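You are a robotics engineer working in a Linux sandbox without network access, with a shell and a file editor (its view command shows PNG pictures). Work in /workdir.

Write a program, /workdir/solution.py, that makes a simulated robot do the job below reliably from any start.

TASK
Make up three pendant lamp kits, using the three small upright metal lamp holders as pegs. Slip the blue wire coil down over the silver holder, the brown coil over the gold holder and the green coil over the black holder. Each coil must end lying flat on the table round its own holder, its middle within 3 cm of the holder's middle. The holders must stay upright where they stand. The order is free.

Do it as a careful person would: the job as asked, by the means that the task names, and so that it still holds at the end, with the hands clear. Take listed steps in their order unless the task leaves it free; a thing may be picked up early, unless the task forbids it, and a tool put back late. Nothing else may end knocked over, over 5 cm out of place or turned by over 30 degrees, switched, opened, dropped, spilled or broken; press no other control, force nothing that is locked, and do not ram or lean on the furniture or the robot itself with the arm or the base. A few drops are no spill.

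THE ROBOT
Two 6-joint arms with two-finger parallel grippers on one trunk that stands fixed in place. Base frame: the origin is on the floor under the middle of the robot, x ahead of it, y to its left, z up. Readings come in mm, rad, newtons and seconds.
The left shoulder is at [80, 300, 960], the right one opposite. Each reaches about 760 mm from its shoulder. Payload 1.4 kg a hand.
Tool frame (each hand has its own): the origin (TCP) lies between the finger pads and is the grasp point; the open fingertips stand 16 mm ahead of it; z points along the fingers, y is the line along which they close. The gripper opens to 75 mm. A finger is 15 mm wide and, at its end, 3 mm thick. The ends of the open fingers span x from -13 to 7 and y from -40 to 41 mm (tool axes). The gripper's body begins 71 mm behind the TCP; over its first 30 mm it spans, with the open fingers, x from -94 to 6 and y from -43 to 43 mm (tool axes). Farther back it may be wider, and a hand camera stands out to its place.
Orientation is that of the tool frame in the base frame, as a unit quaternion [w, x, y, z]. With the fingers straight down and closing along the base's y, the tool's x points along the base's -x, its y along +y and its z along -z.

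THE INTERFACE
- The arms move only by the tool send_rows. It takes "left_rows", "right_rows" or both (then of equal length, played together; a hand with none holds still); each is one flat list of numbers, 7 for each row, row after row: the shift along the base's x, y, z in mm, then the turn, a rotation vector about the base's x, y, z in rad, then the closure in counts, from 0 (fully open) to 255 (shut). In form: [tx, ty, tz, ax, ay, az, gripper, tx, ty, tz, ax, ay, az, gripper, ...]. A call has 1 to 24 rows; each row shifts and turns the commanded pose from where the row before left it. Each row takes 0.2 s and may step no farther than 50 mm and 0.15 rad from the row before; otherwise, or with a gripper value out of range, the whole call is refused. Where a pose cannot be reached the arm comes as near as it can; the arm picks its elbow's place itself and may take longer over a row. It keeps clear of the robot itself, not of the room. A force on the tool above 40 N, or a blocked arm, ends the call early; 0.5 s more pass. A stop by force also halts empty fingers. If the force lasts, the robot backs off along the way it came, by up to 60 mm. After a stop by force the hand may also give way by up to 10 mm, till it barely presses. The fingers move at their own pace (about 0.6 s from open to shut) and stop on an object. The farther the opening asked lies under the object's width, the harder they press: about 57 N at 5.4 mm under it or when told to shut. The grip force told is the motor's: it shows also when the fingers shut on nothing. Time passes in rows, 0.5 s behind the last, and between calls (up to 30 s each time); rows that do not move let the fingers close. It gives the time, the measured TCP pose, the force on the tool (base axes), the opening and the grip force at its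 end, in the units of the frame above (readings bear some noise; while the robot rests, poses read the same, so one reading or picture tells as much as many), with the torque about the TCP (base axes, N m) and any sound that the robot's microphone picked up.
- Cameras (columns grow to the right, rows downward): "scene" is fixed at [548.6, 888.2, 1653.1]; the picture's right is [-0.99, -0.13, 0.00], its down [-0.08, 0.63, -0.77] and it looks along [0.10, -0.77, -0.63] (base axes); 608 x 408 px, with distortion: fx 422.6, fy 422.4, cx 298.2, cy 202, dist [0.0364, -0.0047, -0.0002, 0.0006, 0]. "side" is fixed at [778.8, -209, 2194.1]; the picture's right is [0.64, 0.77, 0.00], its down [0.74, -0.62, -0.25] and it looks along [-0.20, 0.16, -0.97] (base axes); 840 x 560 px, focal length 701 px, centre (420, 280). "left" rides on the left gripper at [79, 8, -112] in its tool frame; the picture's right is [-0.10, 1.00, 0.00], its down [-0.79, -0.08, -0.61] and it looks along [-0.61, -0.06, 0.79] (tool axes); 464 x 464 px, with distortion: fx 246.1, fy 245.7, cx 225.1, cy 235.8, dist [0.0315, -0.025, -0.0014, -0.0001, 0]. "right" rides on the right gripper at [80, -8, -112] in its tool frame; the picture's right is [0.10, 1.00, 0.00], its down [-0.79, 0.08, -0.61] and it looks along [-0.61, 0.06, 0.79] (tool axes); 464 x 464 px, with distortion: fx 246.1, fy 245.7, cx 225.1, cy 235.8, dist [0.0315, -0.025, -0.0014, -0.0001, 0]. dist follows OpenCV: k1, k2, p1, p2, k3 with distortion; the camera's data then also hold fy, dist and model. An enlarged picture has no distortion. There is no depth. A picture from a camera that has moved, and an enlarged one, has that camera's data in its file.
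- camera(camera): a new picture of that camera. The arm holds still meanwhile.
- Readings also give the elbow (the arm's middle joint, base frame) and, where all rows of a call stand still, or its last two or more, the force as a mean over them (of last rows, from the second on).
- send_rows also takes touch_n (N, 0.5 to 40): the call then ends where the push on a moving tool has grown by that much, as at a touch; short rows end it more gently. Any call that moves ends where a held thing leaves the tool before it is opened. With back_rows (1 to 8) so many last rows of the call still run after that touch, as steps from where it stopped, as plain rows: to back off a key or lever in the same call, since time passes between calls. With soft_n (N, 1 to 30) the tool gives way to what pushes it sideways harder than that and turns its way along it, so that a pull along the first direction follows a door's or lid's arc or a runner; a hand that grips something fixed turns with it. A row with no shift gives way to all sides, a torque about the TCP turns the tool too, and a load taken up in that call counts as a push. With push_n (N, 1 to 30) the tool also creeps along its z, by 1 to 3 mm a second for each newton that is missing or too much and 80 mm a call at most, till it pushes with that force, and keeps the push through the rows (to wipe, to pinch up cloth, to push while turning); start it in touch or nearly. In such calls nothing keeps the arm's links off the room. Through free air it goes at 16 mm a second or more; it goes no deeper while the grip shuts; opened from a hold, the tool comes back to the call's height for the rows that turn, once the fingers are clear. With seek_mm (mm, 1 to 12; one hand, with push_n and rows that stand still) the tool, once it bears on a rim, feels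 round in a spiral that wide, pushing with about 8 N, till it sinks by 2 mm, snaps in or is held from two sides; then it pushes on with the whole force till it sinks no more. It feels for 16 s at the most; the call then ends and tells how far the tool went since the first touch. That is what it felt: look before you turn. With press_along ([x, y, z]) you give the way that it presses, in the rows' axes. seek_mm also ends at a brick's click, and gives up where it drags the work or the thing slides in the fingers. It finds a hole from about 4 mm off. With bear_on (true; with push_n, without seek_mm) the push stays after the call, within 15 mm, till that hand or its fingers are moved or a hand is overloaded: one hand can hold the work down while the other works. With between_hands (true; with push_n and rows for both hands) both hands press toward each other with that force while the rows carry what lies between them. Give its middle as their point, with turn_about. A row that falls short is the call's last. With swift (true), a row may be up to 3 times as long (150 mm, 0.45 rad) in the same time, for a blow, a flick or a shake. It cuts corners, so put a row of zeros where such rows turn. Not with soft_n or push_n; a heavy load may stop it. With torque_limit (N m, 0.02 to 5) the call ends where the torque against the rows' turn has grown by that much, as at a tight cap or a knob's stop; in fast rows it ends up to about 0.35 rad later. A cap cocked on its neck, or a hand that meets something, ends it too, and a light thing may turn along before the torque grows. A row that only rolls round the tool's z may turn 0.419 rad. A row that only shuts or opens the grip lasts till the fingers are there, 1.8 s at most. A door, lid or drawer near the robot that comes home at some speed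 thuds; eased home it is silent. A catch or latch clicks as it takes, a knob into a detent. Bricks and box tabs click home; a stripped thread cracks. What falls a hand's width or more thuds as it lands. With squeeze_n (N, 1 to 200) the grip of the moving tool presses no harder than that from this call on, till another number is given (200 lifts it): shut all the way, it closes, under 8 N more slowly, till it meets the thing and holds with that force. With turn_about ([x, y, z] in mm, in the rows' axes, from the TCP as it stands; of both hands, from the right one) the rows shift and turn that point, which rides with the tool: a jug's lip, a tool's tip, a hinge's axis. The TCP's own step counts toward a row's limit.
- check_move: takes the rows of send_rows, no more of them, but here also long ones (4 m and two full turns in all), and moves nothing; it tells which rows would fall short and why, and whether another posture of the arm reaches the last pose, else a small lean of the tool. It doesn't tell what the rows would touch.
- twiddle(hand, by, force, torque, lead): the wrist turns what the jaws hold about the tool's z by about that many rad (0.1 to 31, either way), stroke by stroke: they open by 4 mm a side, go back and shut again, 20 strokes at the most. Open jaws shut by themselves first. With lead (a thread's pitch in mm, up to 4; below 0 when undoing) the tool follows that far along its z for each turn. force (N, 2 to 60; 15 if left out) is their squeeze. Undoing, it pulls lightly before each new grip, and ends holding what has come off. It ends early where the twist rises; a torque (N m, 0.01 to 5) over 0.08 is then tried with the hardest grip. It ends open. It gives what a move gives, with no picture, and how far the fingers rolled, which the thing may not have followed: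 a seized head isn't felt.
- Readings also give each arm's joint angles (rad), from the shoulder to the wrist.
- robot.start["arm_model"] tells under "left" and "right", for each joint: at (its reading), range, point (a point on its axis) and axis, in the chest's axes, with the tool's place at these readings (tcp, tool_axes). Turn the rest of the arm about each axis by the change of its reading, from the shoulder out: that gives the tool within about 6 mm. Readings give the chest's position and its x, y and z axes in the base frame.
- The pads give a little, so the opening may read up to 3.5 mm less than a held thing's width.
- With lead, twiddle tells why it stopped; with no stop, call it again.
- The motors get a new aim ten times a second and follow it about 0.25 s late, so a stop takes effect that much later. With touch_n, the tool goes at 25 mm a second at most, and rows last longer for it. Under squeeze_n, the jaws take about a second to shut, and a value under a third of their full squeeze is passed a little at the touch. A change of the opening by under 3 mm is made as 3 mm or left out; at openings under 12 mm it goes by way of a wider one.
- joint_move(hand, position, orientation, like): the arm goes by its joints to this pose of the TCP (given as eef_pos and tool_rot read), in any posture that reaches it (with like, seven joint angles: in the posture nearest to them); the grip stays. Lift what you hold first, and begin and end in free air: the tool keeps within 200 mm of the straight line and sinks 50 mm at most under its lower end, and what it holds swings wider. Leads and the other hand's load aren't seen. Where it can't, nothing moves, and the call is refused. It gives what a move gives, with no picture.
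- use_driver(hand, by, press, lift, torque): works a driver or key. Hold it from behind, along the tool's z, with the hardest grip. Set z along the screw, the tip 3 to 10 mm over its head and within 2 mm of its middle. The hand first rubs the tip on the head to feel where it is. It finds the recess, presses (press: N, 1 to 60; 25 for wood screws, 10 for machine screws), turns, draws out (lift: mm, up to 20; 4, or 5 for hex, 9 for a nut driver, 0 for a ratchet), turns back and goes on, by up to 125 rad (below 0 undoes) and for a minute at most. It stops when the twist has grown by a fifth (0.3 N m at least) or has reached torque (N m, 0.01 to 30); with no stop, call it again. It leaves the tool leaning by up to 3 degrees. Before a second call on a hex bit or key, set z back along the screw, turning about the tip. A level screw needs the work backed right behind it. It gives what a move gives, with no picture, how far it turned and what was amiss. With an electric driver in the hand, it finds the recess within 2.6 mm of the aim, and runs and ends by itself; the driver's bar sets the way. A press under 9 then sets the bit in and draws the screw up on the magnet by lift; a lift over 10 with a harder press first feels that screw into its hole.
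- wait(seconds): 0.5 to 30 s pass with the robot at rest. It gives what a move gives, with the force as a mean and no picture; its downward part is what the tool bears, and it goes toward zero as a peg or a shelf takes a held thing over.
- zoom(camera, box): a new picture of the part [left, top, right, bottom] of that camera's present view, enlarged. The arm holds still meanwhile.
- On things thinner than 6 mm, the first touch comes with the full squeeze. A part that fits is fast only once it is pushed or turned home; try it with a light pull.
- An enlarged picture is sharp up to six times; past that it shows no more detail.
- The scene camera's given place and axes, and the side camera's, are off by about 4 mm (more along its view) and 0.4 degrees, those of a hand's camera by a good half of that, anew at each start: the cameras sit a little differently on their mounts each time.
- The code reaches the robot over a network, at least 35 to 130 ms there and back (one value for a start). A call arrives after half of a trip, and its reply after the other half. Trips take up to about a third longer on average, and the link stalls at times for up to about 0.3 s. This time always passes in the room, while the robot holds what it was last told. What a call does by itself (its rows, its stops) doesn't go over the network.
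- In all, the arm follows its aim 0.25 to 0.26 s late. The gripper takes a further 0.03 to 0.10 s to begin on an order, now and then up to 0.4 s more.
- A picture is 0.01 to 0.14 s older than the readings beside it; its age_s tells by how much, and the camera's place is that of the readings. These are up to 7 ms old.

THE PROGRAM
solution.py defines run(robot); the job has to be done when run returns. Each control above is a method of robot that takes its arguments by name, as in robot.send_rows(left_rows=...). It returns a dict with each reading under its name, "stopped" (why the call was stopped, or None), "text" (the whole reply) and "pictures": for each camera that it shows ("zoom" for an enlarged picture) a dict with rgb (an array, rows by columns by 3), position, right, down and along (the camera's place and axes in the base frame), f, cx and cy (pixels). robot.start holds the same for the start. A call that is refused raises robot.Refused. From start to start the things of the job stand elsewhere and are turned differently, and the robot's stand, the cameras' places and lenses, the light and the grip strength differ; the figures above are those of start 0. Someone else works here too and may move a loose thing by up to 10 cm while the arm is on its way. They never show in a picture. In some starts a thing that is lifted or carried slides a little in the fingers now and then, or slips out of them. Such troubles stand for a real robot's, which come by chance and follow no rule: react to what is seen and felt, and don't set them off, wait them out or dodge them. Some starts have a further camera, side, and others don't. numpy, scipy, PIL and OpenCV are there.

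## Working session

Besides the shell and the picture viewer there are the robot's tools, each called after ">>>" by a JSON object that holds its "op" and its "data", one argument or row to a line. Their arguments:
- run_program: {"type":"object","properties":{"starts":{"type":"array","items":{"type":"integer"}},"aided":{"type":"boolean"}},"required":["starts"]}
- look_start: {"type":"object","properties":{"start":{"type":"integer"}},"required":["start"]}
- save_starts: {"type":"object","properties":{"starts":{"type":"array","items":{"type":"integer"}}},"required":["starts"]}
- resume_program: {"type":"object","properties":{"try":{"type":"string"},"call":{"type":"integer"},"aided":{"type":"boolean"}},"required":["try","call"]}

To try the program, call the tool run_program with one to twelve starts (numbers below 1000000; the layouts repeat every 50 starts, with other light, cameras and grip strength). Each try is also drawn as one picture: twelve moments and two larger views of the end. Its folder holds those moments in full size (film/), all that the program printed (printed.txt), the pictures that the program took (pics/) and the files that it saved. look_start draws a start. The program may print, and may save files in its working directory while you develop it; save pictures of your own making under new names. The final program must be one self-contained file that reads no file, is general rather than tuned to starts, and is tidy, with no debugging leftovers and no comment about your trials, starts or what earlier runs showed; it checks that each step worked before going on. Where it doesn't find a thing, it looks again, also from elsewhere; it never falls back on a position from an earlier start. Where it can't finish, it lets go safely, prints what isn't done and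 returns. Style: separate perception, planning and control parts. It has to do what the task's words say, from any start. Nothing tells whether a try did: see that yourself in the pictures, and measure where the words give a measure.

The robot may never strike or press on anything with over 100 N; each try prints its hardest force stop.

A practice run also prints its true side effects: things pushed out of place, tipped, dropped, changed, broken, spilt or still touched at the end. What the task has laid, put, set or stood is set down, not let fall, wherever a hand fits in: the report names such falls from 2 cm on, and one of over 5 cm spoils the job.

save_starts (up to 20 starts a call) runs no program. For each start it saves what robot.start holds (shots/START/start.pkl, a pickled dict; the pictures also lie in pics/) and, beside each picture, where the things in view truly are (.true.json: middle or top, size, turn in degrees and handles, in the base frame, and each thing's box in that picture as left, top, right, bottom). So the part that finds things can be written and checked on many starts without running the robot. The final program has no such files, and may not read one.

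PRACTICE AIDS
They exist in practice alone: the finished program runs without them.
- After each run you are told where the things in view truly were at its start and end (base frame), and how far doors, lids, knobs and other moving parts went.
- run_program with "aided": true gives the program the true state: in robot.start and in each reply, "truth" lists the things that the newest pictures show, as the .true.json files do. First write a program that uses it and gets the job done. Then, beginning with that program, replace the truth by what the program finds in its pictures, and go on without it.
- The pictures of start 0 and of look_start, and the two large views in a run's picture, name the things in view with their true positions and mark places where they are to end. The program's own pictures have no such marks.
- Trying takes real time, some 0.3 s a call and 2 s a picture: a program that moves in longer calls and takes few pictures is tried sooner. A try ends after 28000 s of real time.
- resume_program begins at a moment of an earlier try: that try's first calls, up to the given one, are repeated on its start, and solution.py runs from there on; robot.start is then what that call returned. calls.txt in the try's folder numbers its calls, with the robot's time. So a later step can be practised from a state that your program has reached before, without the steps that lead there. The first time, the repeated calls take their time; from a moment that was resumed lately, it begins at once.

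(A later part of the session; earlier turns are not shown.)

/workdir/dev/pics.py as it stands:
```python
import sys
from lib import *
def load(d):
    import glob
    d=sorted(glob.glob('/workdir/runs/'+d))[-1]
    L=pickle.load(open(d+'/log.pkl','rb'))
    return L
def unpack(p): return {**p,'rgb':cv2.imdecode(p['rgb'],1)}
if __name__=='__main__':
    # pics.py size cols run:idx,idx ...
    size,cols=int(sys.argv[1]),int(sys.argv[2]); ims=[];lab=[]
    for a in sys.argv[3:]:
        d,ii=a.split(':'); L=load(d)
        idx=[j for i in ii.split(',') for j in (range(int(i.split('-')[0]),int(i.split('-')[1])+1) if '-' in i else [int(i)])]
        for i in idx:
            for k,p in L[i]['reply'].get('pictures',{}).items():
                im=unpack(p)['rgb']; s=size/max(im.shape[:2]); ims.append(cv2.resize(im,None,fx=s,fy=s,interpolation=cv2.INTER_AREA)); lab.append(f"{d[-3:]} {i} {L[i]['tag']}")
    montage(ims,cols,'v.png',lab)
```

```bash
cd /workdir/dev; sed -n 1,330p src/20_perception.py
```

```text
# =============================================================================
# Perception
# =============================================================================

# Hues are pairs (log red/green, log green/blue); tints are hues relative to the wood's.
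WOOD = np.log([172.0, 151.0, 125.0])     # each camera is balanced to show the table in this colour
DARK = np.log(18.0)                      # the table is brighter than this even in shadow

CLEAR_LEAN = 6 * DEG     # a coil that rests on a holder or on another coil leans more than this
SLIGHT_LEAN = 1.6 * DEG  # one that rests on the rim of other things may lean as little as this
SURE_COIL = 0.4          # support from which a coil's fit counts as a measurement
SURE_HOLDER = 0.5        # score from which a holder counts as seen where it is expected
CLEAR_HOLDER = 0.6       # and from which it counts anywhere else

FIXED_DOUBT = (5.0, 0.4 * DEG)       # how far a camera's pose may be off: a fixed one's and a hand's
HAND_DOUBT = (15.0, 4 * DEG)
LYING = (1.0, 0.1 * DEG)             # how far a coil on the table may seem raised and tilted to a trued camera


class View:
    """A balanced, distortion-free picture with its camera's pose (x right, y down, z along)."""

    def __init__(self, picture, pose, gains=1.0):
        self.pose = pose
        self.focal = np.array([picture["f"], picture.get("fy", picture["f"])], float)
        self.middle = np.array([picture["cx"], picture["cy"]], float)
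        rgb = np.ascontiguousarray(picture["rgb"])
        if np.any(picture.get("dist", 0)):
            lens = np.diag([*self.focal, 1.0])
            lens[:2, 2] = self.middle
            rgb = cv2.undistort(rgb, lens, np.asarray(picture["dist"], float))
        self.size = np.array(rgb.shape[1::-1])
        self.log = np.log(cv2.GaussianBlur(np.float32(rgb * gains), (0, 0), 0.8) + 4)
        self.light = self.log.mean(axis=2)
        hue = self.log[..., :2] - self.log[..., 1:]
        wood = self._wood_pixels(hue)
        self.tint = hue - np.median(hue[wood], axis=0)
        self.wood_light = float(np.median(self.light[wood]))
        self.paint = {colour: paint_mask(self.tint, colour) for colour in KITS}
        self.coils = ndimage.binary_opening(np.any(list(self.paint.values()), axis=0), np.ones((4, 4)))

    def _wood_pixels(self, hue):
        wood = (np.abs(hue + np.diff(WOOD)) < [0.08, 0.09]).all(axis=2) & (self.light > WOOD.mean() - 1.2)
        return wood if wood.any() else np.ones_like(wood)

    def project(self, points):
        local = (points - self.pose.p) @ self.pose.R
        depth = np.where(local[..., 2:] > 1, local[..., 2:], 1e-3)
        return local[..., :2] / depth * self.focal + self.middle

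    def rays(self, pixels):
        flat = (pixels - self.middle) / self.focal
        return unit(np.column_stack([flat, np.ones(len(flat))])) @ self.pose.R.T

    def contains(self, pixels, border=0):
        return ((pixels >= border) & (pixels <= self.size - 1 - border)).all(axis=-1)

    def pixels_per_mm(self, point):
        return self.focal[0] / max((point - self.pose.p) @ self.pose.R[:, 2], 1.0)


def sample(image, pixels):
    """The image's values at the pixels; zero outside of it."""
    flat = np.clip(pixels, -10, 1e4).astype(np.float32).reshape(-1, 2)
    padded = np.resize(flat, (len(flat) // 1024 + 1, 1024, 2))
    values = cv2.remap(np.asarray(image, np.float32), padded, None, cv2.INTER_LINEAR)
    return values.reshape(-1, *image.shape[2:])[:len(flat)].reshape(pixels.shape[:-1] + image.shape[2:])


def table_grid(area, step, z):
    x, y = np.meshgrid(*(np.arange(lo, hi + step / 2, step) for lo, hi in area.T), indexing="ij")
    return np.stack([x, y, np.full_like(x, z)], -1)


def around(point, reach):
    return np.array([point[:2] - reach, point[:2] + reach])


# ---- coils ------------------------------------------------------------------

def paint_mask(tint, colour):
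    """The pixels that have the colour of this coil."""
    red, yellow = tint[..., 0], tint[..., 1]
    if colour == "blue":
        mask = (0.5 * red + 0.86 * yellow < -0.36) & (yellow < 0.7 * red)
    elif colour == "green":
        mask = (0.9 * red - 0.42 * yellow < -0.2) & (yellow > -0.12)
    else:
        mask = (red - 0.5 * np.maximum(yellow, 0) > 0.085) & (red < 0.5) & (yellow > -0.05) & (yellow < 0.22)
    return ndimage.binary_opening(mask, np.ones((2, 2)))


def spot_coil(view, colour, area):
    """The likeliest place of a lying coil in the area, and the share of its wall seen there."""
    step = 4.0
    margin = COIL_OUTER + 30
    grid = table_grid(area + [[-margin], [margin]], step, TABLE_Z + 1.4 * COIL_HALF)
    painted = sample(view.paint[colour], view.project(grid))
    span = np.arange(-int(margin / step), int(margin / step) + 1) * step
    radius = np.hypot(*np.meshgrid(span, span))
    wall = np.abs(radius - COIL_MID) < COIL_WALL - 2
    clear = (radius < 25) | ((radius > COIL_OUTER + 16) & (radius < margin))
    kernel = wall / wall.sum() - 0.7 * clear / clear.sum()
    inner = (slice(len(span) // 2, -(len(span) // 2)),) * 2
    score = cv2.filter2D(painted, -1, kernel.astype(np.float32))[inner]
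    best = np.unravel_index(np.argmax(score), score.shape)
    return Ring.lying(grid[inner][best]), float(score[best])


class Outline:
    """Sight rays through the edge of a coil's paint in one view, where the dark hand doesn't border it."""

    def __init__(self, view, colour, near, slack):
        groove = int(np.clip(3 * view.pixels_per_mm(near.centre), 1, 7)) | 1
        mask = cv2.morphologyEx(view.paint[colour].astype(np.uint8), cv2.MORPH_CLOSE,
                                cv2.getStructuringElement(cv2.MORPH_ELLIPSE, (groove, groove)))
        patches = ndimage.label(mask)[0]
        on_wall = view.project(near.wall_points(180))
        on_wall = on_wall[view.contains(on_wall)].astype(int)
        mask &= np.isin(patches, patches[on_wall[:, 1], on_wall[:, 0]])
        soft = cv2.GaussianBlur(mask.astype(np.float32), (0, 0), 1.5)
        rows, columns = np.nonzero(mask > cv2.erode(mask, cv2.getStructuringElement(cv2.MORPH_CROSS, (3, 3))))
        slope_down, slope_right = np.gradient(soft)
        outward = -unit(np.column_stack([slope_right[rows, columns], slope_down[rows, columns]]) + 1e-9)
        pixels = np.column_stack([columns, rows]) + 0.5 * outward
        beyond = pixels + 3 * outward
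        keep = (view.contains(beyond, 6) & (sample(soft, beyond) < 0.15)
                & (sample(soft, pixels - 2 * outward) > 0.7) & (sample(view.light, beyond) > DARK))
        self.origin = view.pose.p
        self.rays = view.rays(pixels[keep])
        self.rays = self.rays[self.misses(near) < slack]
        self.rays = self.rays[::len(self.rays) // 250 + 1]

    def misses(self, ring):
        """By how much each ray misses the coil; negative where it passes through."""
        depths = (self.rays @ (ring.centre - self.origin))[:, None] + np.linspace(-84, 84, 57)
        return ring.distance(self.origin + self.rays[:, None] * np.maximum(depths, 50)[..., None]).min(axis=1)

    def grazed_sectors(self, ring, sectors=24):
        """Which sectors of the coil's circumference the outline touches."""
        grazing = self.rays[np.abs(self.misses(ring)) < 2.0]
        apart = np.linalg.norm(np.cross(grazing[:, None], ring.wall_points(sectors) - self.origin), axis=2)
        return np.bincount(apart.argmin(axis=1), minlength=sectors) >= 2


@dataclass(frozen=True)
class CoilFit:
    ring: Ring
    support: float      # share of the coil's circumference at which its outline was found
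    misfit: float       # what is left unexplained; comparable between fits to the same outlines
    leans: bool = False

    @property
    def at_rest(self):
        return self.ring.at_height(0) if self.leans else Ring.lying(self.ring.centre)


def best_fit(fits):
    return max(fits, key=lambda fit: fit.support - fit.misfit / 60)


def fit_coil(outlines, guess, height_spread, tilt_spread):
    """Fit the coil's solid to its outlines. The spreads say how far it may rise and tilt from the guess.

    In each view the coil may seem a little thicker and a little larger than it is.
    """
    outlines = [outline for outline in outlines if len(outline.rays) >= 25]
    if not outlines:
        return CoilFit(guess, 0.0, np.inf)
    axes = unit(guess.wall_points(4)[:2] - guess.centre)

    def ring_at(x):
        return Ring(guess.centre + x[:3], unit(guess.normal + x[3:5] @ axes / COIL_MID))

    def seemings(x):
        ring = ring_at(x)
        return [Ring(ring.centre + (outline.origin - ring.centre) * growth / COIL_MID, ring.normal)
                for outline, growth in zip(outlines, x[5::2])]

    def residuals(x, softness):
        parts = [x[:3] / 40, x[3:5] / COIL_MID / tilt_spread, x[5::2] / 1.5, x[6::2] / 0.6,
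                 [(ring_at(x).height - guess.height) / height_spread]]
        for outline, seeming, swelling in zip(outlines, seemings(x), x[6::2]):
            misses = outline.misses(seeming) - swelling
            robust = misses / np.hypot(1, misses / np.where(misses < 0, softness, 2 * softness))
            parts.append(robust * np.sqrt(40 / max(len(misses), 125)))
        return np.concatenate(parts)

    def jacobian(x, softness):
        here = residuals(x, softness)
        return np.column_stack([(residuals(x + step, softness) - here) / 0.1 for step in 0.1 * np.eye(len(x))])

    def solve(softnesses):
        x = np.zeros(5 + 2 * len(outlines))
        for softness in softnesses:
            result = least_squares(residuals, x, jacobian, args=(softness,), method="lm", max_nfev=20, xtol=1e-3)
            x = result.x
        grazed = [outline.grazed_sectors(seeming) for outline, seeming in zip(outlines, seemings(x))]
        return CoilFit(ring_at(x), float(np.any(grazed, axis=0).mean()), result.cost)

    return best_fit([solve((10.0, 3.0, 1.2)), solve((3.0, 1.2))])


def fit_expected_coil(views, colour, guess, height_spread, tilt_spread):
    return fit_coil([Outline(view, colour, guess, slack=50.0) for view in views], guess, height_spread, tilt_spread)


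def fit_held_coil(view, colour, expected, along):
    """Find the gripped coil in the hand's view. It may have slid along the fingers."""
    outlines = [Outline(view, colour, expected, slack=60.0)]
    guesses = [Ring(expected.centre + slid * along, expected.normal) for slid in (0.0, 14.0, 28.0)]
    return best_fit(fit_coil(outlines, guess, 10.0, 10 * DEG) for guess in guesses)


def fit_resting_coil(views, colour, area, clutter, spreads):
    """Find a coil that lies flat or leans on something. The spreads allow for doubt about the cameras' poses."""
    flat, seen = max((spot_coil(view, colour, area) for view in views), key=lambda spot: spot[1], default=(None, 0))
    if seen < 0.12:
        return CoilFit(flat, 0.0, np.inf)
    height_spread, tilt_spread = spreads
    outlines = [Outline(view, colour, flat, slack=60.0) for view in views]
    lying = fit_coil(outlines, flat, height_spread, tilt_spread)
    tilted = [Ring(flat.centre, turn(20 * DEG * level(way)) @ UP).at_height(0) for way in np.arange(4) * np.pi / 2]
    leaning = best_fit(fit_coil(outlines, guess, height_spread, 20 * DEG) for guess in [lying.ring, *tilted])
    least = SLIGHT_LEAN if clutter.may_prop(leaning.ring) else CLEAR_LEAN
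    if leaning.ring.tilt > least + tilt_spread and leaning.misfit < lying.misfit - 3:
        return replace(leaning, leans=True)
    return lying


def tie_azimuth(views, ring):
    """The azimuth of the two white ties that face each other across the coil."""
    step = 2 * DEG
    ways = level(np.arange(180) * step)
    ways = unit(ways - np.outer(ways @ ring.normal, ring.normal))
    top = ring.centre + COIL_HALF * ring.normal + ways[:, None] * (COIL_MID + np.arange(-7, 6, 4))[:, None]
    lights = [sample(view.light, view.project(top)).mean(axis=1) for view in views]
    peaks = sum(ndimage.white_tophat(light, 9, mode="wrap") for light in lights)
    return step * np.argmax(ndimage.gaussian_filter1d(peaks[:90] + peaks[90:], 1, mode="wrap"))


# ---- holders ----------------------------------------------------------------

# Circles that show as edges on a holder: radius, height, and how much of each faces the camera.
HOLDER_CIRCLES = ((21.0, 62.0, 180 * DEG), (16.5, 62.0, 180 * DEG), (24.5, 43.0, 105 * DEG), (22.0, 1.0, 85 * DEG))


def edge_field(view, blur):
    """Per pixel: the edge's direction as a doubled-angle vector, and whether the coils leave it in view."""
    log = cv2.GaussianBlur(view.log, (0, 0), blur)
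    dx, dy = (cv2.Sobel(log, -1, *order) * (blur + 0.8) / 8 for order in ((1, 0), (0, 1)))
    xx, yy, xy = ((a * b).mean(axis=2) for a, b in ((dx, dx), (dy, dy), (dx, dy)))
    strength = xx + yy + 0.03 ** 2
    in_view = ~ndimage.binary_dilation(view.coils, iterations=3)
    return np.dstack([(xx - yy) / strength * in_view, 2 * xy / strength * in_view, in_view]).astype(np.float32)


def holder_edges(toward):
    """Points on a holder's edges, from its foot, and their tangents, seen from the azimuth toward."""
    points, tangents = [], []
    for radius, height, half in HOLDER_CIRCLES:
        count = round(half / (9 * DEG))
        azimuths = toward + half * (2 * np.arange(count) + 1 - count) / count
        points.append(radius * level(azimuths) + height * UP)
        tangents.append(level(azimuths + np.pi / 2))
    for side in (-1, 1):
        heights = np.linspace(4, 34, 7)[:, None]
        points.append(HOLDER_RADIUS * level(toward + side * np.pi / 2) + heights * UP)
        tangents.append(np.tile(UP, (len(heights), 1)))
    return np.concatenate(points), np.concatenate(tangents)


def holder_scores(view, field, feet):
    """How well a holder standing at each of the feet, which lie close together, explains the edges."""
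    middle = feet.reshape(-1, 3).mean(axis=0)
    points, tangents = holder_edges(azimuth_of(view.pose.p - middle))
    along = unit(view.project(middle + points + tangents) - view.project(middle + points) + 1e-9)
    wanted = np.column_stack([along[:, 1] ** 2 - along[:, 0] ** 2, -2 * along[:, 0] * along[:, 1]])
    found = sample(field, view.project(feet[..., None, :] + points))
    return dot(found[..., :2], wanted).sum(axis=-1) / np.maximum(found[..., 2].sum(axis=-1), 0.75 * len(points))


def holder_finish(view, foot):
    """Whether the holder at foot is gold, black or silver."""
    azimuths = np.linspace(0, 2 * np.pi, 24, endpoint=False)
    body = view.project(foot + np.concatenate([14 * level(azimuths) + z * UP for z in (35, 48, 60)]))
    body = body[view.contains(body) & (sample(view.coils, body) < 0.5)]
    ground = view.project(foot + np.concatenate([r * level(azimuths) for r in (45, 70, 100)]))
    ground = ground[view.contains(ground) & (sample(view.coils, ground) < 0.5)]
    if not len(body) or not len(ground):
        return None
    if np.median(sample(view.tint, body)[:, 1]) > 0.14:
        return "gold"
    shade = np.median(sample(view.light, body)) - np.percentile(sample(view.light, ground), 65)
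    return "black" if shade < -1.05 else "silver"


@dataclass(frozen=True)
class HolderFit:
    foot: np.ndarray
    finish: str
    score: float


def find_holders(view, area, floor=TABLE_Z, least=0.25):
    """The holders that stand in the area, the clearest first."""
    step, block = 3.0, 40
    grid = table_grid(area, step, floor)
    scale = view.pixels_per_mm(grid.mean(axis=(0, 1)))
    field = edge_field(view, max(0.5, 0.9 * scale))
    score = np.zeros(grid.shape[:2])
    for i in range(0, grid.shape[0], block):
        for j in range(0, grid.shape[1], block):
            feet = grid[i:i + block, j:j + block]
            if view.contains(view.project(feet + 40 * UP)).any():
                score[i:i + block, j:j + block] = holder_scores(view, field, feet)
    peaks = (score == ndimage.maximum_filter(score, 15)) & (score > 0.6 * least)
    field = edge_field(view, max(0.4, 0.5 * scale))
    fits = []
    for foot in grid[peaks][np.argsort(-score[peaks])[:12]]:
        feet = table_grid(around(foot, 4.0), 0.5, floor).reshape(-1, 3)
        fine = holder_scores(view, field, feet)
        if fine.max() > least:
            foot = feet[np.argmax(fine)]
            fits.append(HolderFit(foot, holder_finish(view, foot), float(fine.max())))
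    return sorted(fits, key=lambda fit: -fit.score)
```

```bash
cd /workdir/dev; sed -n 330,600p src/20_perception.py
```

```text
def refind_holder(view, world, colour):
    """This kit's holder, where it stood or moved nearby; None if it can't be seen."""
    last = world.holders[colour]
    others = [foot for other, foot in world.holders.items() if other != colour]
    for fit in find_holders(view, around(last, 125.0)):
        if any(ground_distance(fit.foot, foot) < 40 for foot in others):
            continue
        moved = ground_distance(fit.foot, last)
        if fit.score > (SURE_HOLDER if moved < 6 else CLEAR_HOLDER) and (moved < 25 or fit.finish == KITS[colour]):
            return fit
    return None


def mean_foot(fits):
    return np.average([fit.foot for fit in fits], axis=0, weights=[fit.score ** 2 for fit in fits])


# ---- other things on the table ----------------------------------------------

class Clutter:
    """Large things on the far part of the table: where there is no coil and none of the views shows bare wood."""
    AREA = np.array([[520.0, -680.0], [1000.0, 560.0]])
    STEP = 4.0
    LEAST_RADIUS = 50.0
    HEIGHT = 150.0

    def __init__(self, views=(), coils=()):
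        grid = table_grid(self.AREA, self.STEP, TABLE_Z + 3)
        seen, bare = np.zeros((2, *grid.shape[:2]), bool)
        for view in views:
            pixels = view.project(grid)
            warmth = sample(cv2.GaussianBlur(view.tint.sum(axis=2), (0, 0), 1), pixels)
            wood = (warmth > -0.075) & (warmth < 0.3) & (sample(view.light, pixels) > view.wood_light - 0.7)
            seen |= view.contains(pixels)
            bare |= ndimage.binary_opening(wood, np.ones((3, 3)))
        patches = ndimage.label(bare)[0]
        bare &= np.bincount(patches.ravel())[patches] > 400
        for ring in coils:
            bare |= np.linalg.norm(grid - ring.centre, axis=-1) < COIL_OUTER
        core = self._distance_from(bare) > self.LEAST_RADIUS
        solid = seen & (self._distance_from(core) <= self.LEAST_RADIUS)
        self.map = self._distance_from(solid) - self._distance_from(~solid)

    def _distance_from(self, mask):
        return self.STEP * ndimage.distance_transform_edt(~mask) if mask.any() else np.full(mask.shape, 1000.0)

    def distance(self, points):
        """Signed distance of the points from the clutter's outline on the table."""
        within = np.clip(points[..., :2], *self.AREA)
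        cells = (within - self.AREA[0]) / self.STEP
        return sample(self.map, cells[..., ::-1]) + np.linalg.norm(points[..., :2] - within, axis=-1)

    def clearance(self, points):
        """Distance of the points from the clutter, taken as a steep mound."""
        heights = points[..., 2] - TABLE_Z
        return np.maximum(self.distance(points) + 0.3 * heights, heights - self.HEIGHT)

    def may_prop(self, ring):
        """Whether the ring is near enough to rest on the clutter, and slopes down away from it."""
        here, downhill = self.distance(ring.centre + np.outer([0, 10], level(azimuth_of(ring.normal))))
        return here < COIL_REACH + 15 and downhill > here + 3


# ---- cameras ----------------------------------------------------------------

def picture_pose(picture):
    u, _, vt = np.linalg.svd(np.array([picture["right"], picture["down"], picture["along"]], float).T)
    return Pose(np.array(picture["position"], float), u @ vt)


def white_balance(view, percentile):
    """The gains for a camera's channels, given which percentile of the table's brightness is well-lit wood."""
    pixels = view.project(table_grid(np.array([[390.0, -450.0], [750.0, 450.0]]), 4.0, TABLE_Z))
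    pixels = pixels[view.contains(pixels, 10)]
    if not len(pixels):
        return 1.0
    light = sample(view.light, pixels)
    lit = np.abs(light - np.percentile(light, percentile, method="nearest")) < 0.35
    return np.exp(WOOD - np.median(sample(view.log, pixels[lit]), axis=0))


class Camera:
    """A fixed camera or, given its pose, that of a resting hand, whose gripper hides much of the table."""

    def __init__(self, robot, name, pose=None):
        self.robot, self.name = robot, name
        self.doubt, self.spreads = (HAND_DOUBT, HAND_DOUBT) if pose else (FIXED_DOUBT, LYING)
        picture = robot.start["pictures"][name]
        self.pose = pose or picture_pose(picture)
        self.overview = View(picture, self.pose)
        self.gains = white_balance(View(picture, picture_pose(picture)), 97 if pose else 60)

    def look(self):
        return View(self.robot.camera(camera=self.name)["pictures"][self.name], self.pose, self.gains)

    def close_up(self, area, top=110.0):
        """A view of this area of the table up to that height; None if it lies outside the picture."""
        corners = np.array([[x, y, TABLE_Z + z] for x in area[:, 0] for y in area[:, 1] for z in (0, top)])
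        pixels = np.clip(self.overview.project(corners), 0, self.overview.size)
        low, high = pixels.min(axis=0), pixels.max(axis=0)
        if (high - low).min() < 20:
            return None
        reply = self.robot.zoom(camera=self.name, box=[int(edge) for edge in (*low, *high)])
        return View(reply["pictures"]["zoom"], self.pose, self.gains)


def close_ups(cameras, *points, reach):
    area = np.array([np.min(points, axis=0)[:2] - reach, np.max(points, axis=0)[:2] + reach])
    return [view for camera in cameras if (view := camera.close_up(area))]


def sight_things(tiles):
    """What one camera's views of their areas show, as {(kind, colour): (score, point)}."""
    colours = {finish: colour for colour, finish in KITS.items()}
    sightings = []
    for view, area in tiles:
        for colour in KITS:
            ring, seen = spot_coil(view, colour, area)
            if seen > 0.3:
                fit = fit_expected_coil([view], colour, ring, *LYING)
                sightings.append((fit.support + seen, (COIL, colour), fit.ring.centre))
        sightings += [(fit.score, (HOLDER, colours[fit.finish]), fit.foot)
                      for fit in find_holders(view, area) if fit.score > CLEAR_HOLDER and fit.finish]
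    return {thing: (score, point) for score, thing, point in sorted(sightings, key=lambda sighting: sighting[0])}


def reproject(point, old, new):
    """Where a point that a camera at the old pose saw lies, at the same height, if it was at the new pose."""
    ray = (new @ old.inverse()).point(point) - new.p
    return new.p + ray * (point[2] - new.p[2]) / ray[2]


def reconcile(cameras, sightings, known):
    """Poses for the cameras with which their sightings agree with each other and with the known places."""
    doubts = np.array([np.repeat(camera.doubt, 3) for camera in cameras])

    def poses_at(x):
        return [Pose(camera.pose.p + change[:3], turn(change[3:]) @ camera.pose.R)
                for camera, change in zip(cameras, x.reshape(-1, 6) * doubts)]

    def gaps_at(x):
        places = [{thing: reproject(point, camera.pose, pose) for thing, (_, point) in seen.items()}
                  for camera, pose, seen in zip(cameras, poses_at(x), sightings)]
        return np.reshape([(a[thing] - b[thing])[:2] for a, b in combinations([known, *places], 2)
                           for thing in a if thing in b], (-1, 2))

    start = np.zeros(doubts.size)
    same = np.linalg.norm(gaps_at(start), axis=1) < 120

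    def residuals(x):
        gaps = gaps_at(x)[same].ravel() / 1.5
        return np.concatenate([x, gaps / (1 + gaps ** 2 / 4) ** 0.25])

    return poses_at(least_squares(residuals, start).x)


# ---- keeping track ----------------------------------------------------------

def kit(*colours):
    return {(kind, colour) for kind in (COIL, HOLDER) for colour in colours}


class Tracker:
    """Keeps the world up to date from the pictures, and tells the hands where they truly are."""
    AREAS = [np.array([[360.0, y - 200], [880.0, y + 200]]) for y in (-320, -30, 260)]

    def __init__(self, robot):
        self.cameras = [Camera(robot, name) for name in ("scene", "side") if name in robot.start["pictures"]]
        self.world = World(Clutter())

    def first_look(self):
        views = self.survey(self.cameras, kit(*KITS))
        self.world.clutter = Clutter(views, self.world.coils.values())

    def survey(self, cameras, wanted):
        """Look over the whole table for the wanted things, and true up the cameras' poses. Returns the views."""
        tiles = [[(view, area + [[-60], [60]]) for area in self.AREAS if (view := camera.close_up(area))]
                 for camera in cameras]
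        sightings = [sight_things(own) for own in tiles]
        known = {thing: place for thing, place in self.world.places().items() if thing not in wanted}
        found = []
        for camera, pose, own, seen in zip(cameras, reconcile(cameras, sightings, known), tiles, sightings):
            found += [(score, thing, reproject(point, camera.pose, pose)) for thing, (score, point) in seen.items()]
            camera.pose = pose
            for view, _ in own:
                view.pose = pose
        for _, (kind, colour), point in sorted(found, key=lambda entry: -entry[0]):
            taken = any(other == kind and ground_distance(point, place) < 40 for (other, _), place in known.items())
            if (kind, colour) in wanted and (kind, colour) not in known and not taken:
                known[kind, colour] = point
                self.world.put(kind, colour, point)
        return [view for own in tiles for view, _ in own]

    def search(self, cameras, wanted):
        """Find and measure the wanted things anywhere on the table. Returns those that are still missing."""
        self.survey(cameras, wanted)
        return wanted - self.measure(cameras, {colour for _, colour in wanted})

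    def measure(self, cameras, colours):
        """Look closely at the things of these kits, about where they last were. Returns those that were seen."""
        seen = set()
        for colour in sorted(colours):
            places = [place for thing, place in self.world.places().items() if thing in kit(colour)]
            views = close_ups(cameras, *places, reach=160) if places else []
            if colour in self.world.holders and self._update_holder(views, colour):
                seen.add((HOLDER, colour))
            if colour in self.world.coils and self._update_coil(views, colour, cameras[0].spreads):
                seen.add((COIL, colour))
        return seen

    def sight_coil(self, hand, colour):
        """Measure the coil from just above it, and by that where the hand truly is; failing that, from afar."""
        view, clutter, last = hand.look(), self.world.clutter, self.world.coils[colour]
        near = fit_resting_coil([view], colour, around(last.centre, 130), clutter, HAND_DOUBT)
        if near.support < SURE_COIL:
            if (COIL, colour) in self.measure(self.cameras, [colour]):
                return
            raise Setback("it isn't where it was")
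        views = close_ups(self.cameras, near.ring.centre, reach=140)
        far = fit_resting_coil(views, colour, around(near.ring.centre, 50), clutter, LYING)
        if far.support >= SURE_COIL:
            ring = far.at_rest
        else:
            ring = last if near.at_rest.is_near(last, 25.0, 10 * DEG) else near.at_rest
        hand.correct(near.ring.motion_to(ring))
        view.pose = hand.camera_pose
        self.world.coils[colour], self.world.ties[colour] = ring, tie_azimuth([view], ring)

    def confirm_coil(self, hand, colour):
        """Tells whether the coil still lies where it was sighted, and trues the hand on it if that sees it well."""
        ring = self.world.coils[colour]
        near = fit_expected_coil([hand.look()], colour, ring, 10.0, 4 * DEG)
        if near.support >= 0.3 and near.ring.is_near(ring, 11.0, 10 * DEG):
            hand.correct(near.ring.motion_to(ring))
            return True
        far = fit_expected_coil(close_ups(self.cameras, ring.centre, reach=120), colour, ring, *LYING)
        return far.support >= SURE_COIL and far.ring.is_near(ring, 5.0, 4 * DEG)

    def track(self, hand, colour, standing=False):
        """Measure how the gripped coil lies in the fingers, where it truly is, and where its holder is."""
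        if not hand.holds_fast():
            raise Setback("it slipped from the fingers")
        held = fit_held_coil(hand.look(), colour, hand.coil, hand.pose.R[:, 2])
        if held.support >= SURE_COIL:
            hand.take_hold(held.ring)
        guess = hand.coil.at_height(0) if standing else hand.coil
        views = close_ups(self.cameras, guess.centre, self.world.holders[colour], reach=120)
        seen = fit_expected_coil(views, colour, guess, 1.5 if standing else 3.0, 3 * DEG)
        if max(held.support, seen.support) < SURE_COIL:
            raise Setback("it can't be made out in the fingers")
        hand.correct(hand.coil.motion_to(seen.ring if seen.support >= SURE_COIL else guess))
        self._update_holder(views, colour)

    def _update_coil(self, views, colour, spreads):
        area = around(self.world.coils[colour].centre, 150)
        fit = fit_resting_coil(views, colour, area, self.world.clutter, spreads)
        if fit.support >= SURE_COIL:
            self.world.coils[colour], self.world.ties[colour] = fit.at_rest, tie_azimuth(views, fit.at_rest)
        return fit.support >= SURE_COIL

    def _update_holder(self, views, colour):
        fits = [fit for view in views if (fit := refind_holder(view, self.world, colour))]
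        if fits:
            self.world.holders[colour] = mean_foot(fits)
        return bool(fits)
```

```bash
cd /workdir/dev; cat tr.sh f.sh; cat tracing.py | head -120; cat t53.py; cat summ.py
```

```text
#!/bin/bash
# tr.sh run [pattern]: main lines of a trace
grep -v '^\[.\{9\}\]   ' /workdir/runs/$1/trace.txt | grep -E "${2:-.}" | cut -c1-${W:-235}
#!/bin/bash
W=260 /workdir/dev/tr.sh $1 "$2" | sed 's/shift.*skew \[[^]]*\]//; s/; the comma.*//; s/err \[[^]]*\]//; s/\[.coil., .holder.\]//; s/  */ /g' | cut -c1-${C:-170}


# ======================= development tracing (not part of the final program) =======================
import pickle as _pk, time as _time, traceback as _tb
np.set_printoptions(precision=1,suppress=True,linewidth=220)
_LOG=[]; _TXT=[]; _S={'job':None,'truth':[],'t':0,'n':0,'tag':''}
def _say(*a): _TXT.append(f"[{_S['n']:3d} {_S['t']:5.1f}] "+' '.join(str(x) for x in a))
def _pack(r):
    r=dict(r); r['pictures']={k:{**p,'rgb':cv2.imencode('.png',np.ascontiguousarray(p['rgb']),[cv2.IMWRITE_PNG_COMPRESSION,1])[1]} for k,p in r.get('pictures',{}).items()}
    return r
def _state():
    j=_S['job']
    if j is None: return None
    ring=lambda r:None if r is None else (r.centre,r.normal)
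    return dict(hands={n:dict(read=(h.read.p,h.read.R),pose=(h.pose.p,h.pose.R),hold=ring(h.hold),cmd=(h.command.p,h.command.R),trim=h.trim.copy(),gap=h.gap) for n,h in j.hands.items()},
        coils={c:ring(r) for c,r in j.world.coils.items()},holders=dict(j.world.holders),cams={c.name:(c.pose.p,c.pose.R) for c in j.tracker.cameras},ties=dict(j.world.ties))
class _Robot:
    def __init__(s,r):
        s._r=r; s.start=dict(r.start); s.Refused=r.Refused
        if HIDE: s.start['pictures']={k:v for k,v in r.start['pictures'].items() if k not in HIDE}
        _LOG.append(dict(call='start',kw={},reply=_pack(r.start),state=None,tag=''))
    def __getattr__(s,name):
        def f(**kw):
            st=_state(); r=getattr(s._r,name)(**kw); _S['n']+=1; _S['t']=r.get('time',_S['t'])
            if r.get('pictures') and 'truth' in r: _S['truth']=r['truth']+_S['truth']
            _LOG.append(dict(call=name,kw=kw,reply=_pack(r),state=st,tag=_S['tag']))
            if r.get('stopped') or 'sound' in r.get('text','').lower() or 'heard' in r.get('text','').lower(): _say('STOP/SOUND',r.get('stopped'),[l for l in r['text'].split('\n') if 'sound' in l.lower() or 'heard' in l.lower()])
            return r
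        return f
def _true(name,p):
    c=[o for o in _S['truth'] if o['name']==name and np.linalg.norm(np.array(o['centre'])[:2]-p[:2])<70]
    return c[0] if c else None
def _wrap(cls,name,after=None):
    f=getattr(cls,name)
    def g(self,*a,**k):
        old=_S['tag']
        if cls is Job: _S['job']=self
        if name!='follow': _S['tag']=name
        try: r=f(self,*a,**k)
        except Setback as e:
            if name!='follow': _say(name,'SETBACK',str(e)[:70])
            raise
        finally: _S['tag']=old
        if after: after(self,r,*a,**k)
        return r
    setattr(cls,name,g)
def _rel(self,colour,ring):
    h=self.world.holders.get(colour); tc=_true('wire coil',ring.centre); th=None if h is None else _true('lamp holder',h)
    s=f'ring {ring.centre} tilt {ring.tilt/DEG:.0f} h {ring.height:.0f}'
    if tc: s+=f" err {ring.centre-tc['centre']} dt {ring.tilt/DEG-tc['tilt']:.0f}"
    if h is not None: s+=f' holder {h[:2]}'
    if tc and th: s+=f" RELERR {(ring.centre-tc['centre']-h+th['centre'])[:2]}"
    return s
def _skew(h): return f'shift {h.arm.shift} skew {rotvec(h.arm.skew)/DEG}'
def _pick(r):
    z=r.grip.R[:,2]; return f'{r.colour} {r.arm.name} cost {r.cost:.1f} heading {r.heading/DEG:.0f} side {np.sign(r.grip.R[0,1]):.0f} lean {abs(np.arcsin(z[1]))/DEG:.0f} cant {np.arctan2(z[0],-z[2])/DEG:.0f} goal {r.goal}'
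def _meas(s,r,cams,cols):
    for c in sorted(cols):
        w=s.world
        _say('measure',cams[0].name,c,[k for k,cc in sorted(r) if cc==c],c in w.coils and _rel(s,c,w.coils[c])+f' tie {w.ties[c]/DEG:.0f} hat {w.clutter.distance(w.coils[c].centre):.0f}',w.knows(c) and f'off {w.offset(c):.0f}','SEATED'*bool(w.is_seated(c)))
_wrap(Tracker,'survey',lambda s,r,cams,wanted:_say('survey',cams[0].name,len(wanted),{c:v.centre[:2] for c,v in s.world.coils.items()},{c:v[:2] for c,v in s.world.holders.items()}))
_wrap(Tracker,'measure',_meas)
_wrap(Job,'next_pick',lambda s,r:r and _say('PICK',_pick(r)))
_wrap(Job,'take',lambda s,r,h,p:_say('TOOK',_pick(r),'gap',h.gap))
_wrap(Tracker,'sight_coil',lambda s,r,h,c:_say('sight',_rel(s,c,s.world.coils[c]),f'tie {s.world.ties[c]/DEG:.0f}',_skew(h)))
_wrap(Tracker,'track',lambda s,r,h,c,standing=False:_say('track'+'*'*standing,_rel(s,c,h.coil),_skew(h),'grip',h.grip.p,h.grip.R[0,2].round(2),'gap',h.gap,f'sl {h.arm.chain.solve(h.command)[1]:.0f}'))
_wrap(Job,'approach',lambda s,r,h,c:_say(f'hook heading {r.heading/DEG:.0f} tilt {r.tilt/DEG:.0f} depth {r.depth:.0f} aside {r.aside:.0f}'))
_wrap(Job,'hook_on',lambda s,r,h,c,k:_say('HOOKED',r,f'room {swing_room(h.frame,s.world.holders[c]):.0f}'))
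for _n in('straddle','park','transit','run','slide','put_down','deliver','find'): _wrap(Job,_n)
for _n in('lift','lower','release','close'): _wrap(Hand,_n)
_wrap(Tracker,'confirm_coil')
def _fol(s,r,tools,*a,**k):
    g=tools[-1]; _say('   ',_S['tag'],len(tools),'off',s.pose.p-g.p,'lag',(s.arm.angles(s.pose)-s.arm.angles(g))/DEG,'trim',s.trim/DEG)
_wrap(Hand,'follow',_fol)
_wrap(Hand,'nudge',lambda s,r,w:_say('nudge',w,'lead',s.lead))
_fc=fit_coil
def fit_coil(o,g,hs,ts):
    r=_fc(o,g,hs,ts)
    if ts<15*DEG and _S['tag']!='survey': _say('      fit',[len(x.rays) for x in o],f'sup {r.support:.2f} mis {r.misfit:.0f}',r.ring.centre-g.centre,f'{angle_between(r.ring.normal,g.normal)/DEG:.1f}')
    return r
_rh=refind_holder
def refind_holder(v,w,c):
    r=_rh(v,w,c); _say('      holder',v.size[0],r and f'{r.finish} {r.score:.2f} {(r.foot-w.holders[c])[:2]}'); return r
_run=run
def run(robot):
    t=_time.process_time()
    try: _run(_Robot(robot))
    except Exception: _say(_tb.format_exc()); print('CRASH',_tb.format_exc()[-300:])
    finally:
        _say(f'cpu {_time.process_time()-t:.0f}')
        _pk.dump(_LOG,open('log.pkl','wb')); open('trace.txt','w').write('\n'.join(_TXT)+'\n')
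from pics import *
import glob
np.set_printoptions(precision=1,suppress=True,linewidth=200)
def pose(r,n):
    w,x,y,z=r[n+'_tool_rot']; return Pose(np.array(r[n+'_eef_pos'],float),Rotation.from_quat([x,y,z,w]).as_matrix())
for run in sys.argv[2:]:
    L=load(run); r0=L[0]['reply']; C={n:pose(r0,n) for n in('left','right')}; prev=dict(C)
    for i,e in enumerate(L):
        if e['call']!='send_rows': continue
        n=[k for k in e['kw']][0].split('_')[0]; r=e['reply']; rows=np.array(e['kw'][n+'_rows']).reshape(-1,7); ch=Chain(r0,n)
        P0=C[n]; P=P0
        for row in rows: P=Pose(P.p+row[:3],turn(row[3:6])@P.R)
        Q=pose(r,n); lag=lambda P,Q:'%.0f %.1f %s'%(np.linalg.norm(P.p-Q.p),np.linalg.norm(rotvec(P.R@Q.R.T))/DEG,((ch.solve(Q)[0]-ch.solve(P)[0])/DEG)[1:4])
        if r['stopped'] and 'blocked' in r['stopped'] or (not r['stopped'] and np.linalg.norm(P.p-Q.p)>float(sys.argv[1])):
            print(run[-3:],i,e['tag'][:5],len(rows),'STOP' if r['stopped'] else 'ok  ','pre',lag(P0,prev[n]),'d',(P.p-P0.p).round(),'mv',(Q.p-prev[n].p).round(),'post',lag(P,Q),'sl %.0f'%ch.solve(P)[1])
        C[n]=Q if r['stopped'] else P; prev[n]=Q
import sys,glob,re
# one line a run: final offsets, tilts, distance from the hat; setbacks and stops
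for d in sorted(glob.glob('/workdir/runs/'+sys.argv[1]),key=lambda d:(d.split('/')[-1][:3],int(d.split('start')[-1]))):
    try: T=open(d+'/trace.txt').read().split('\n')
    except Exception: continue
    last={}
    for l in T:
        m=re.search(r'measure \w+ (\w+) .*tilt (\d+) h .*hat (\d+) off (\d+) ?(SEATED)?',l)
        if m:
            dt=re.search(r'dt (-?\d+)',l); last[m[1]]=f"{m[1][:2]} off{m[4]}"+(f" hat{m[3]}" if int(m[3])<100 else '')+(f" TILT{m[2]}" if m[2]!='0' else '')+(f" dt{dt[1]}" if dt and dt[1] not in('0','-0') else '')+('' if m[5] else ' NOT')
    n=lambda p:sum(bool(re.search(p,l)) for l in T)
    print(d.split('/')[-1],' | '.join(last.values()),'picks',n('PICK'),'slides',n(r'TOOK.*goal \['),'stops',n('STOP/'),'sights',n(r'\] sight r'),'tracks',n(r'\] track\*? r'),'surveys',n(r'\] survey'),'gaps',[l.split()[-1] for l in T if 'TOOK' in l],T[-2].split(']')[-1])
```

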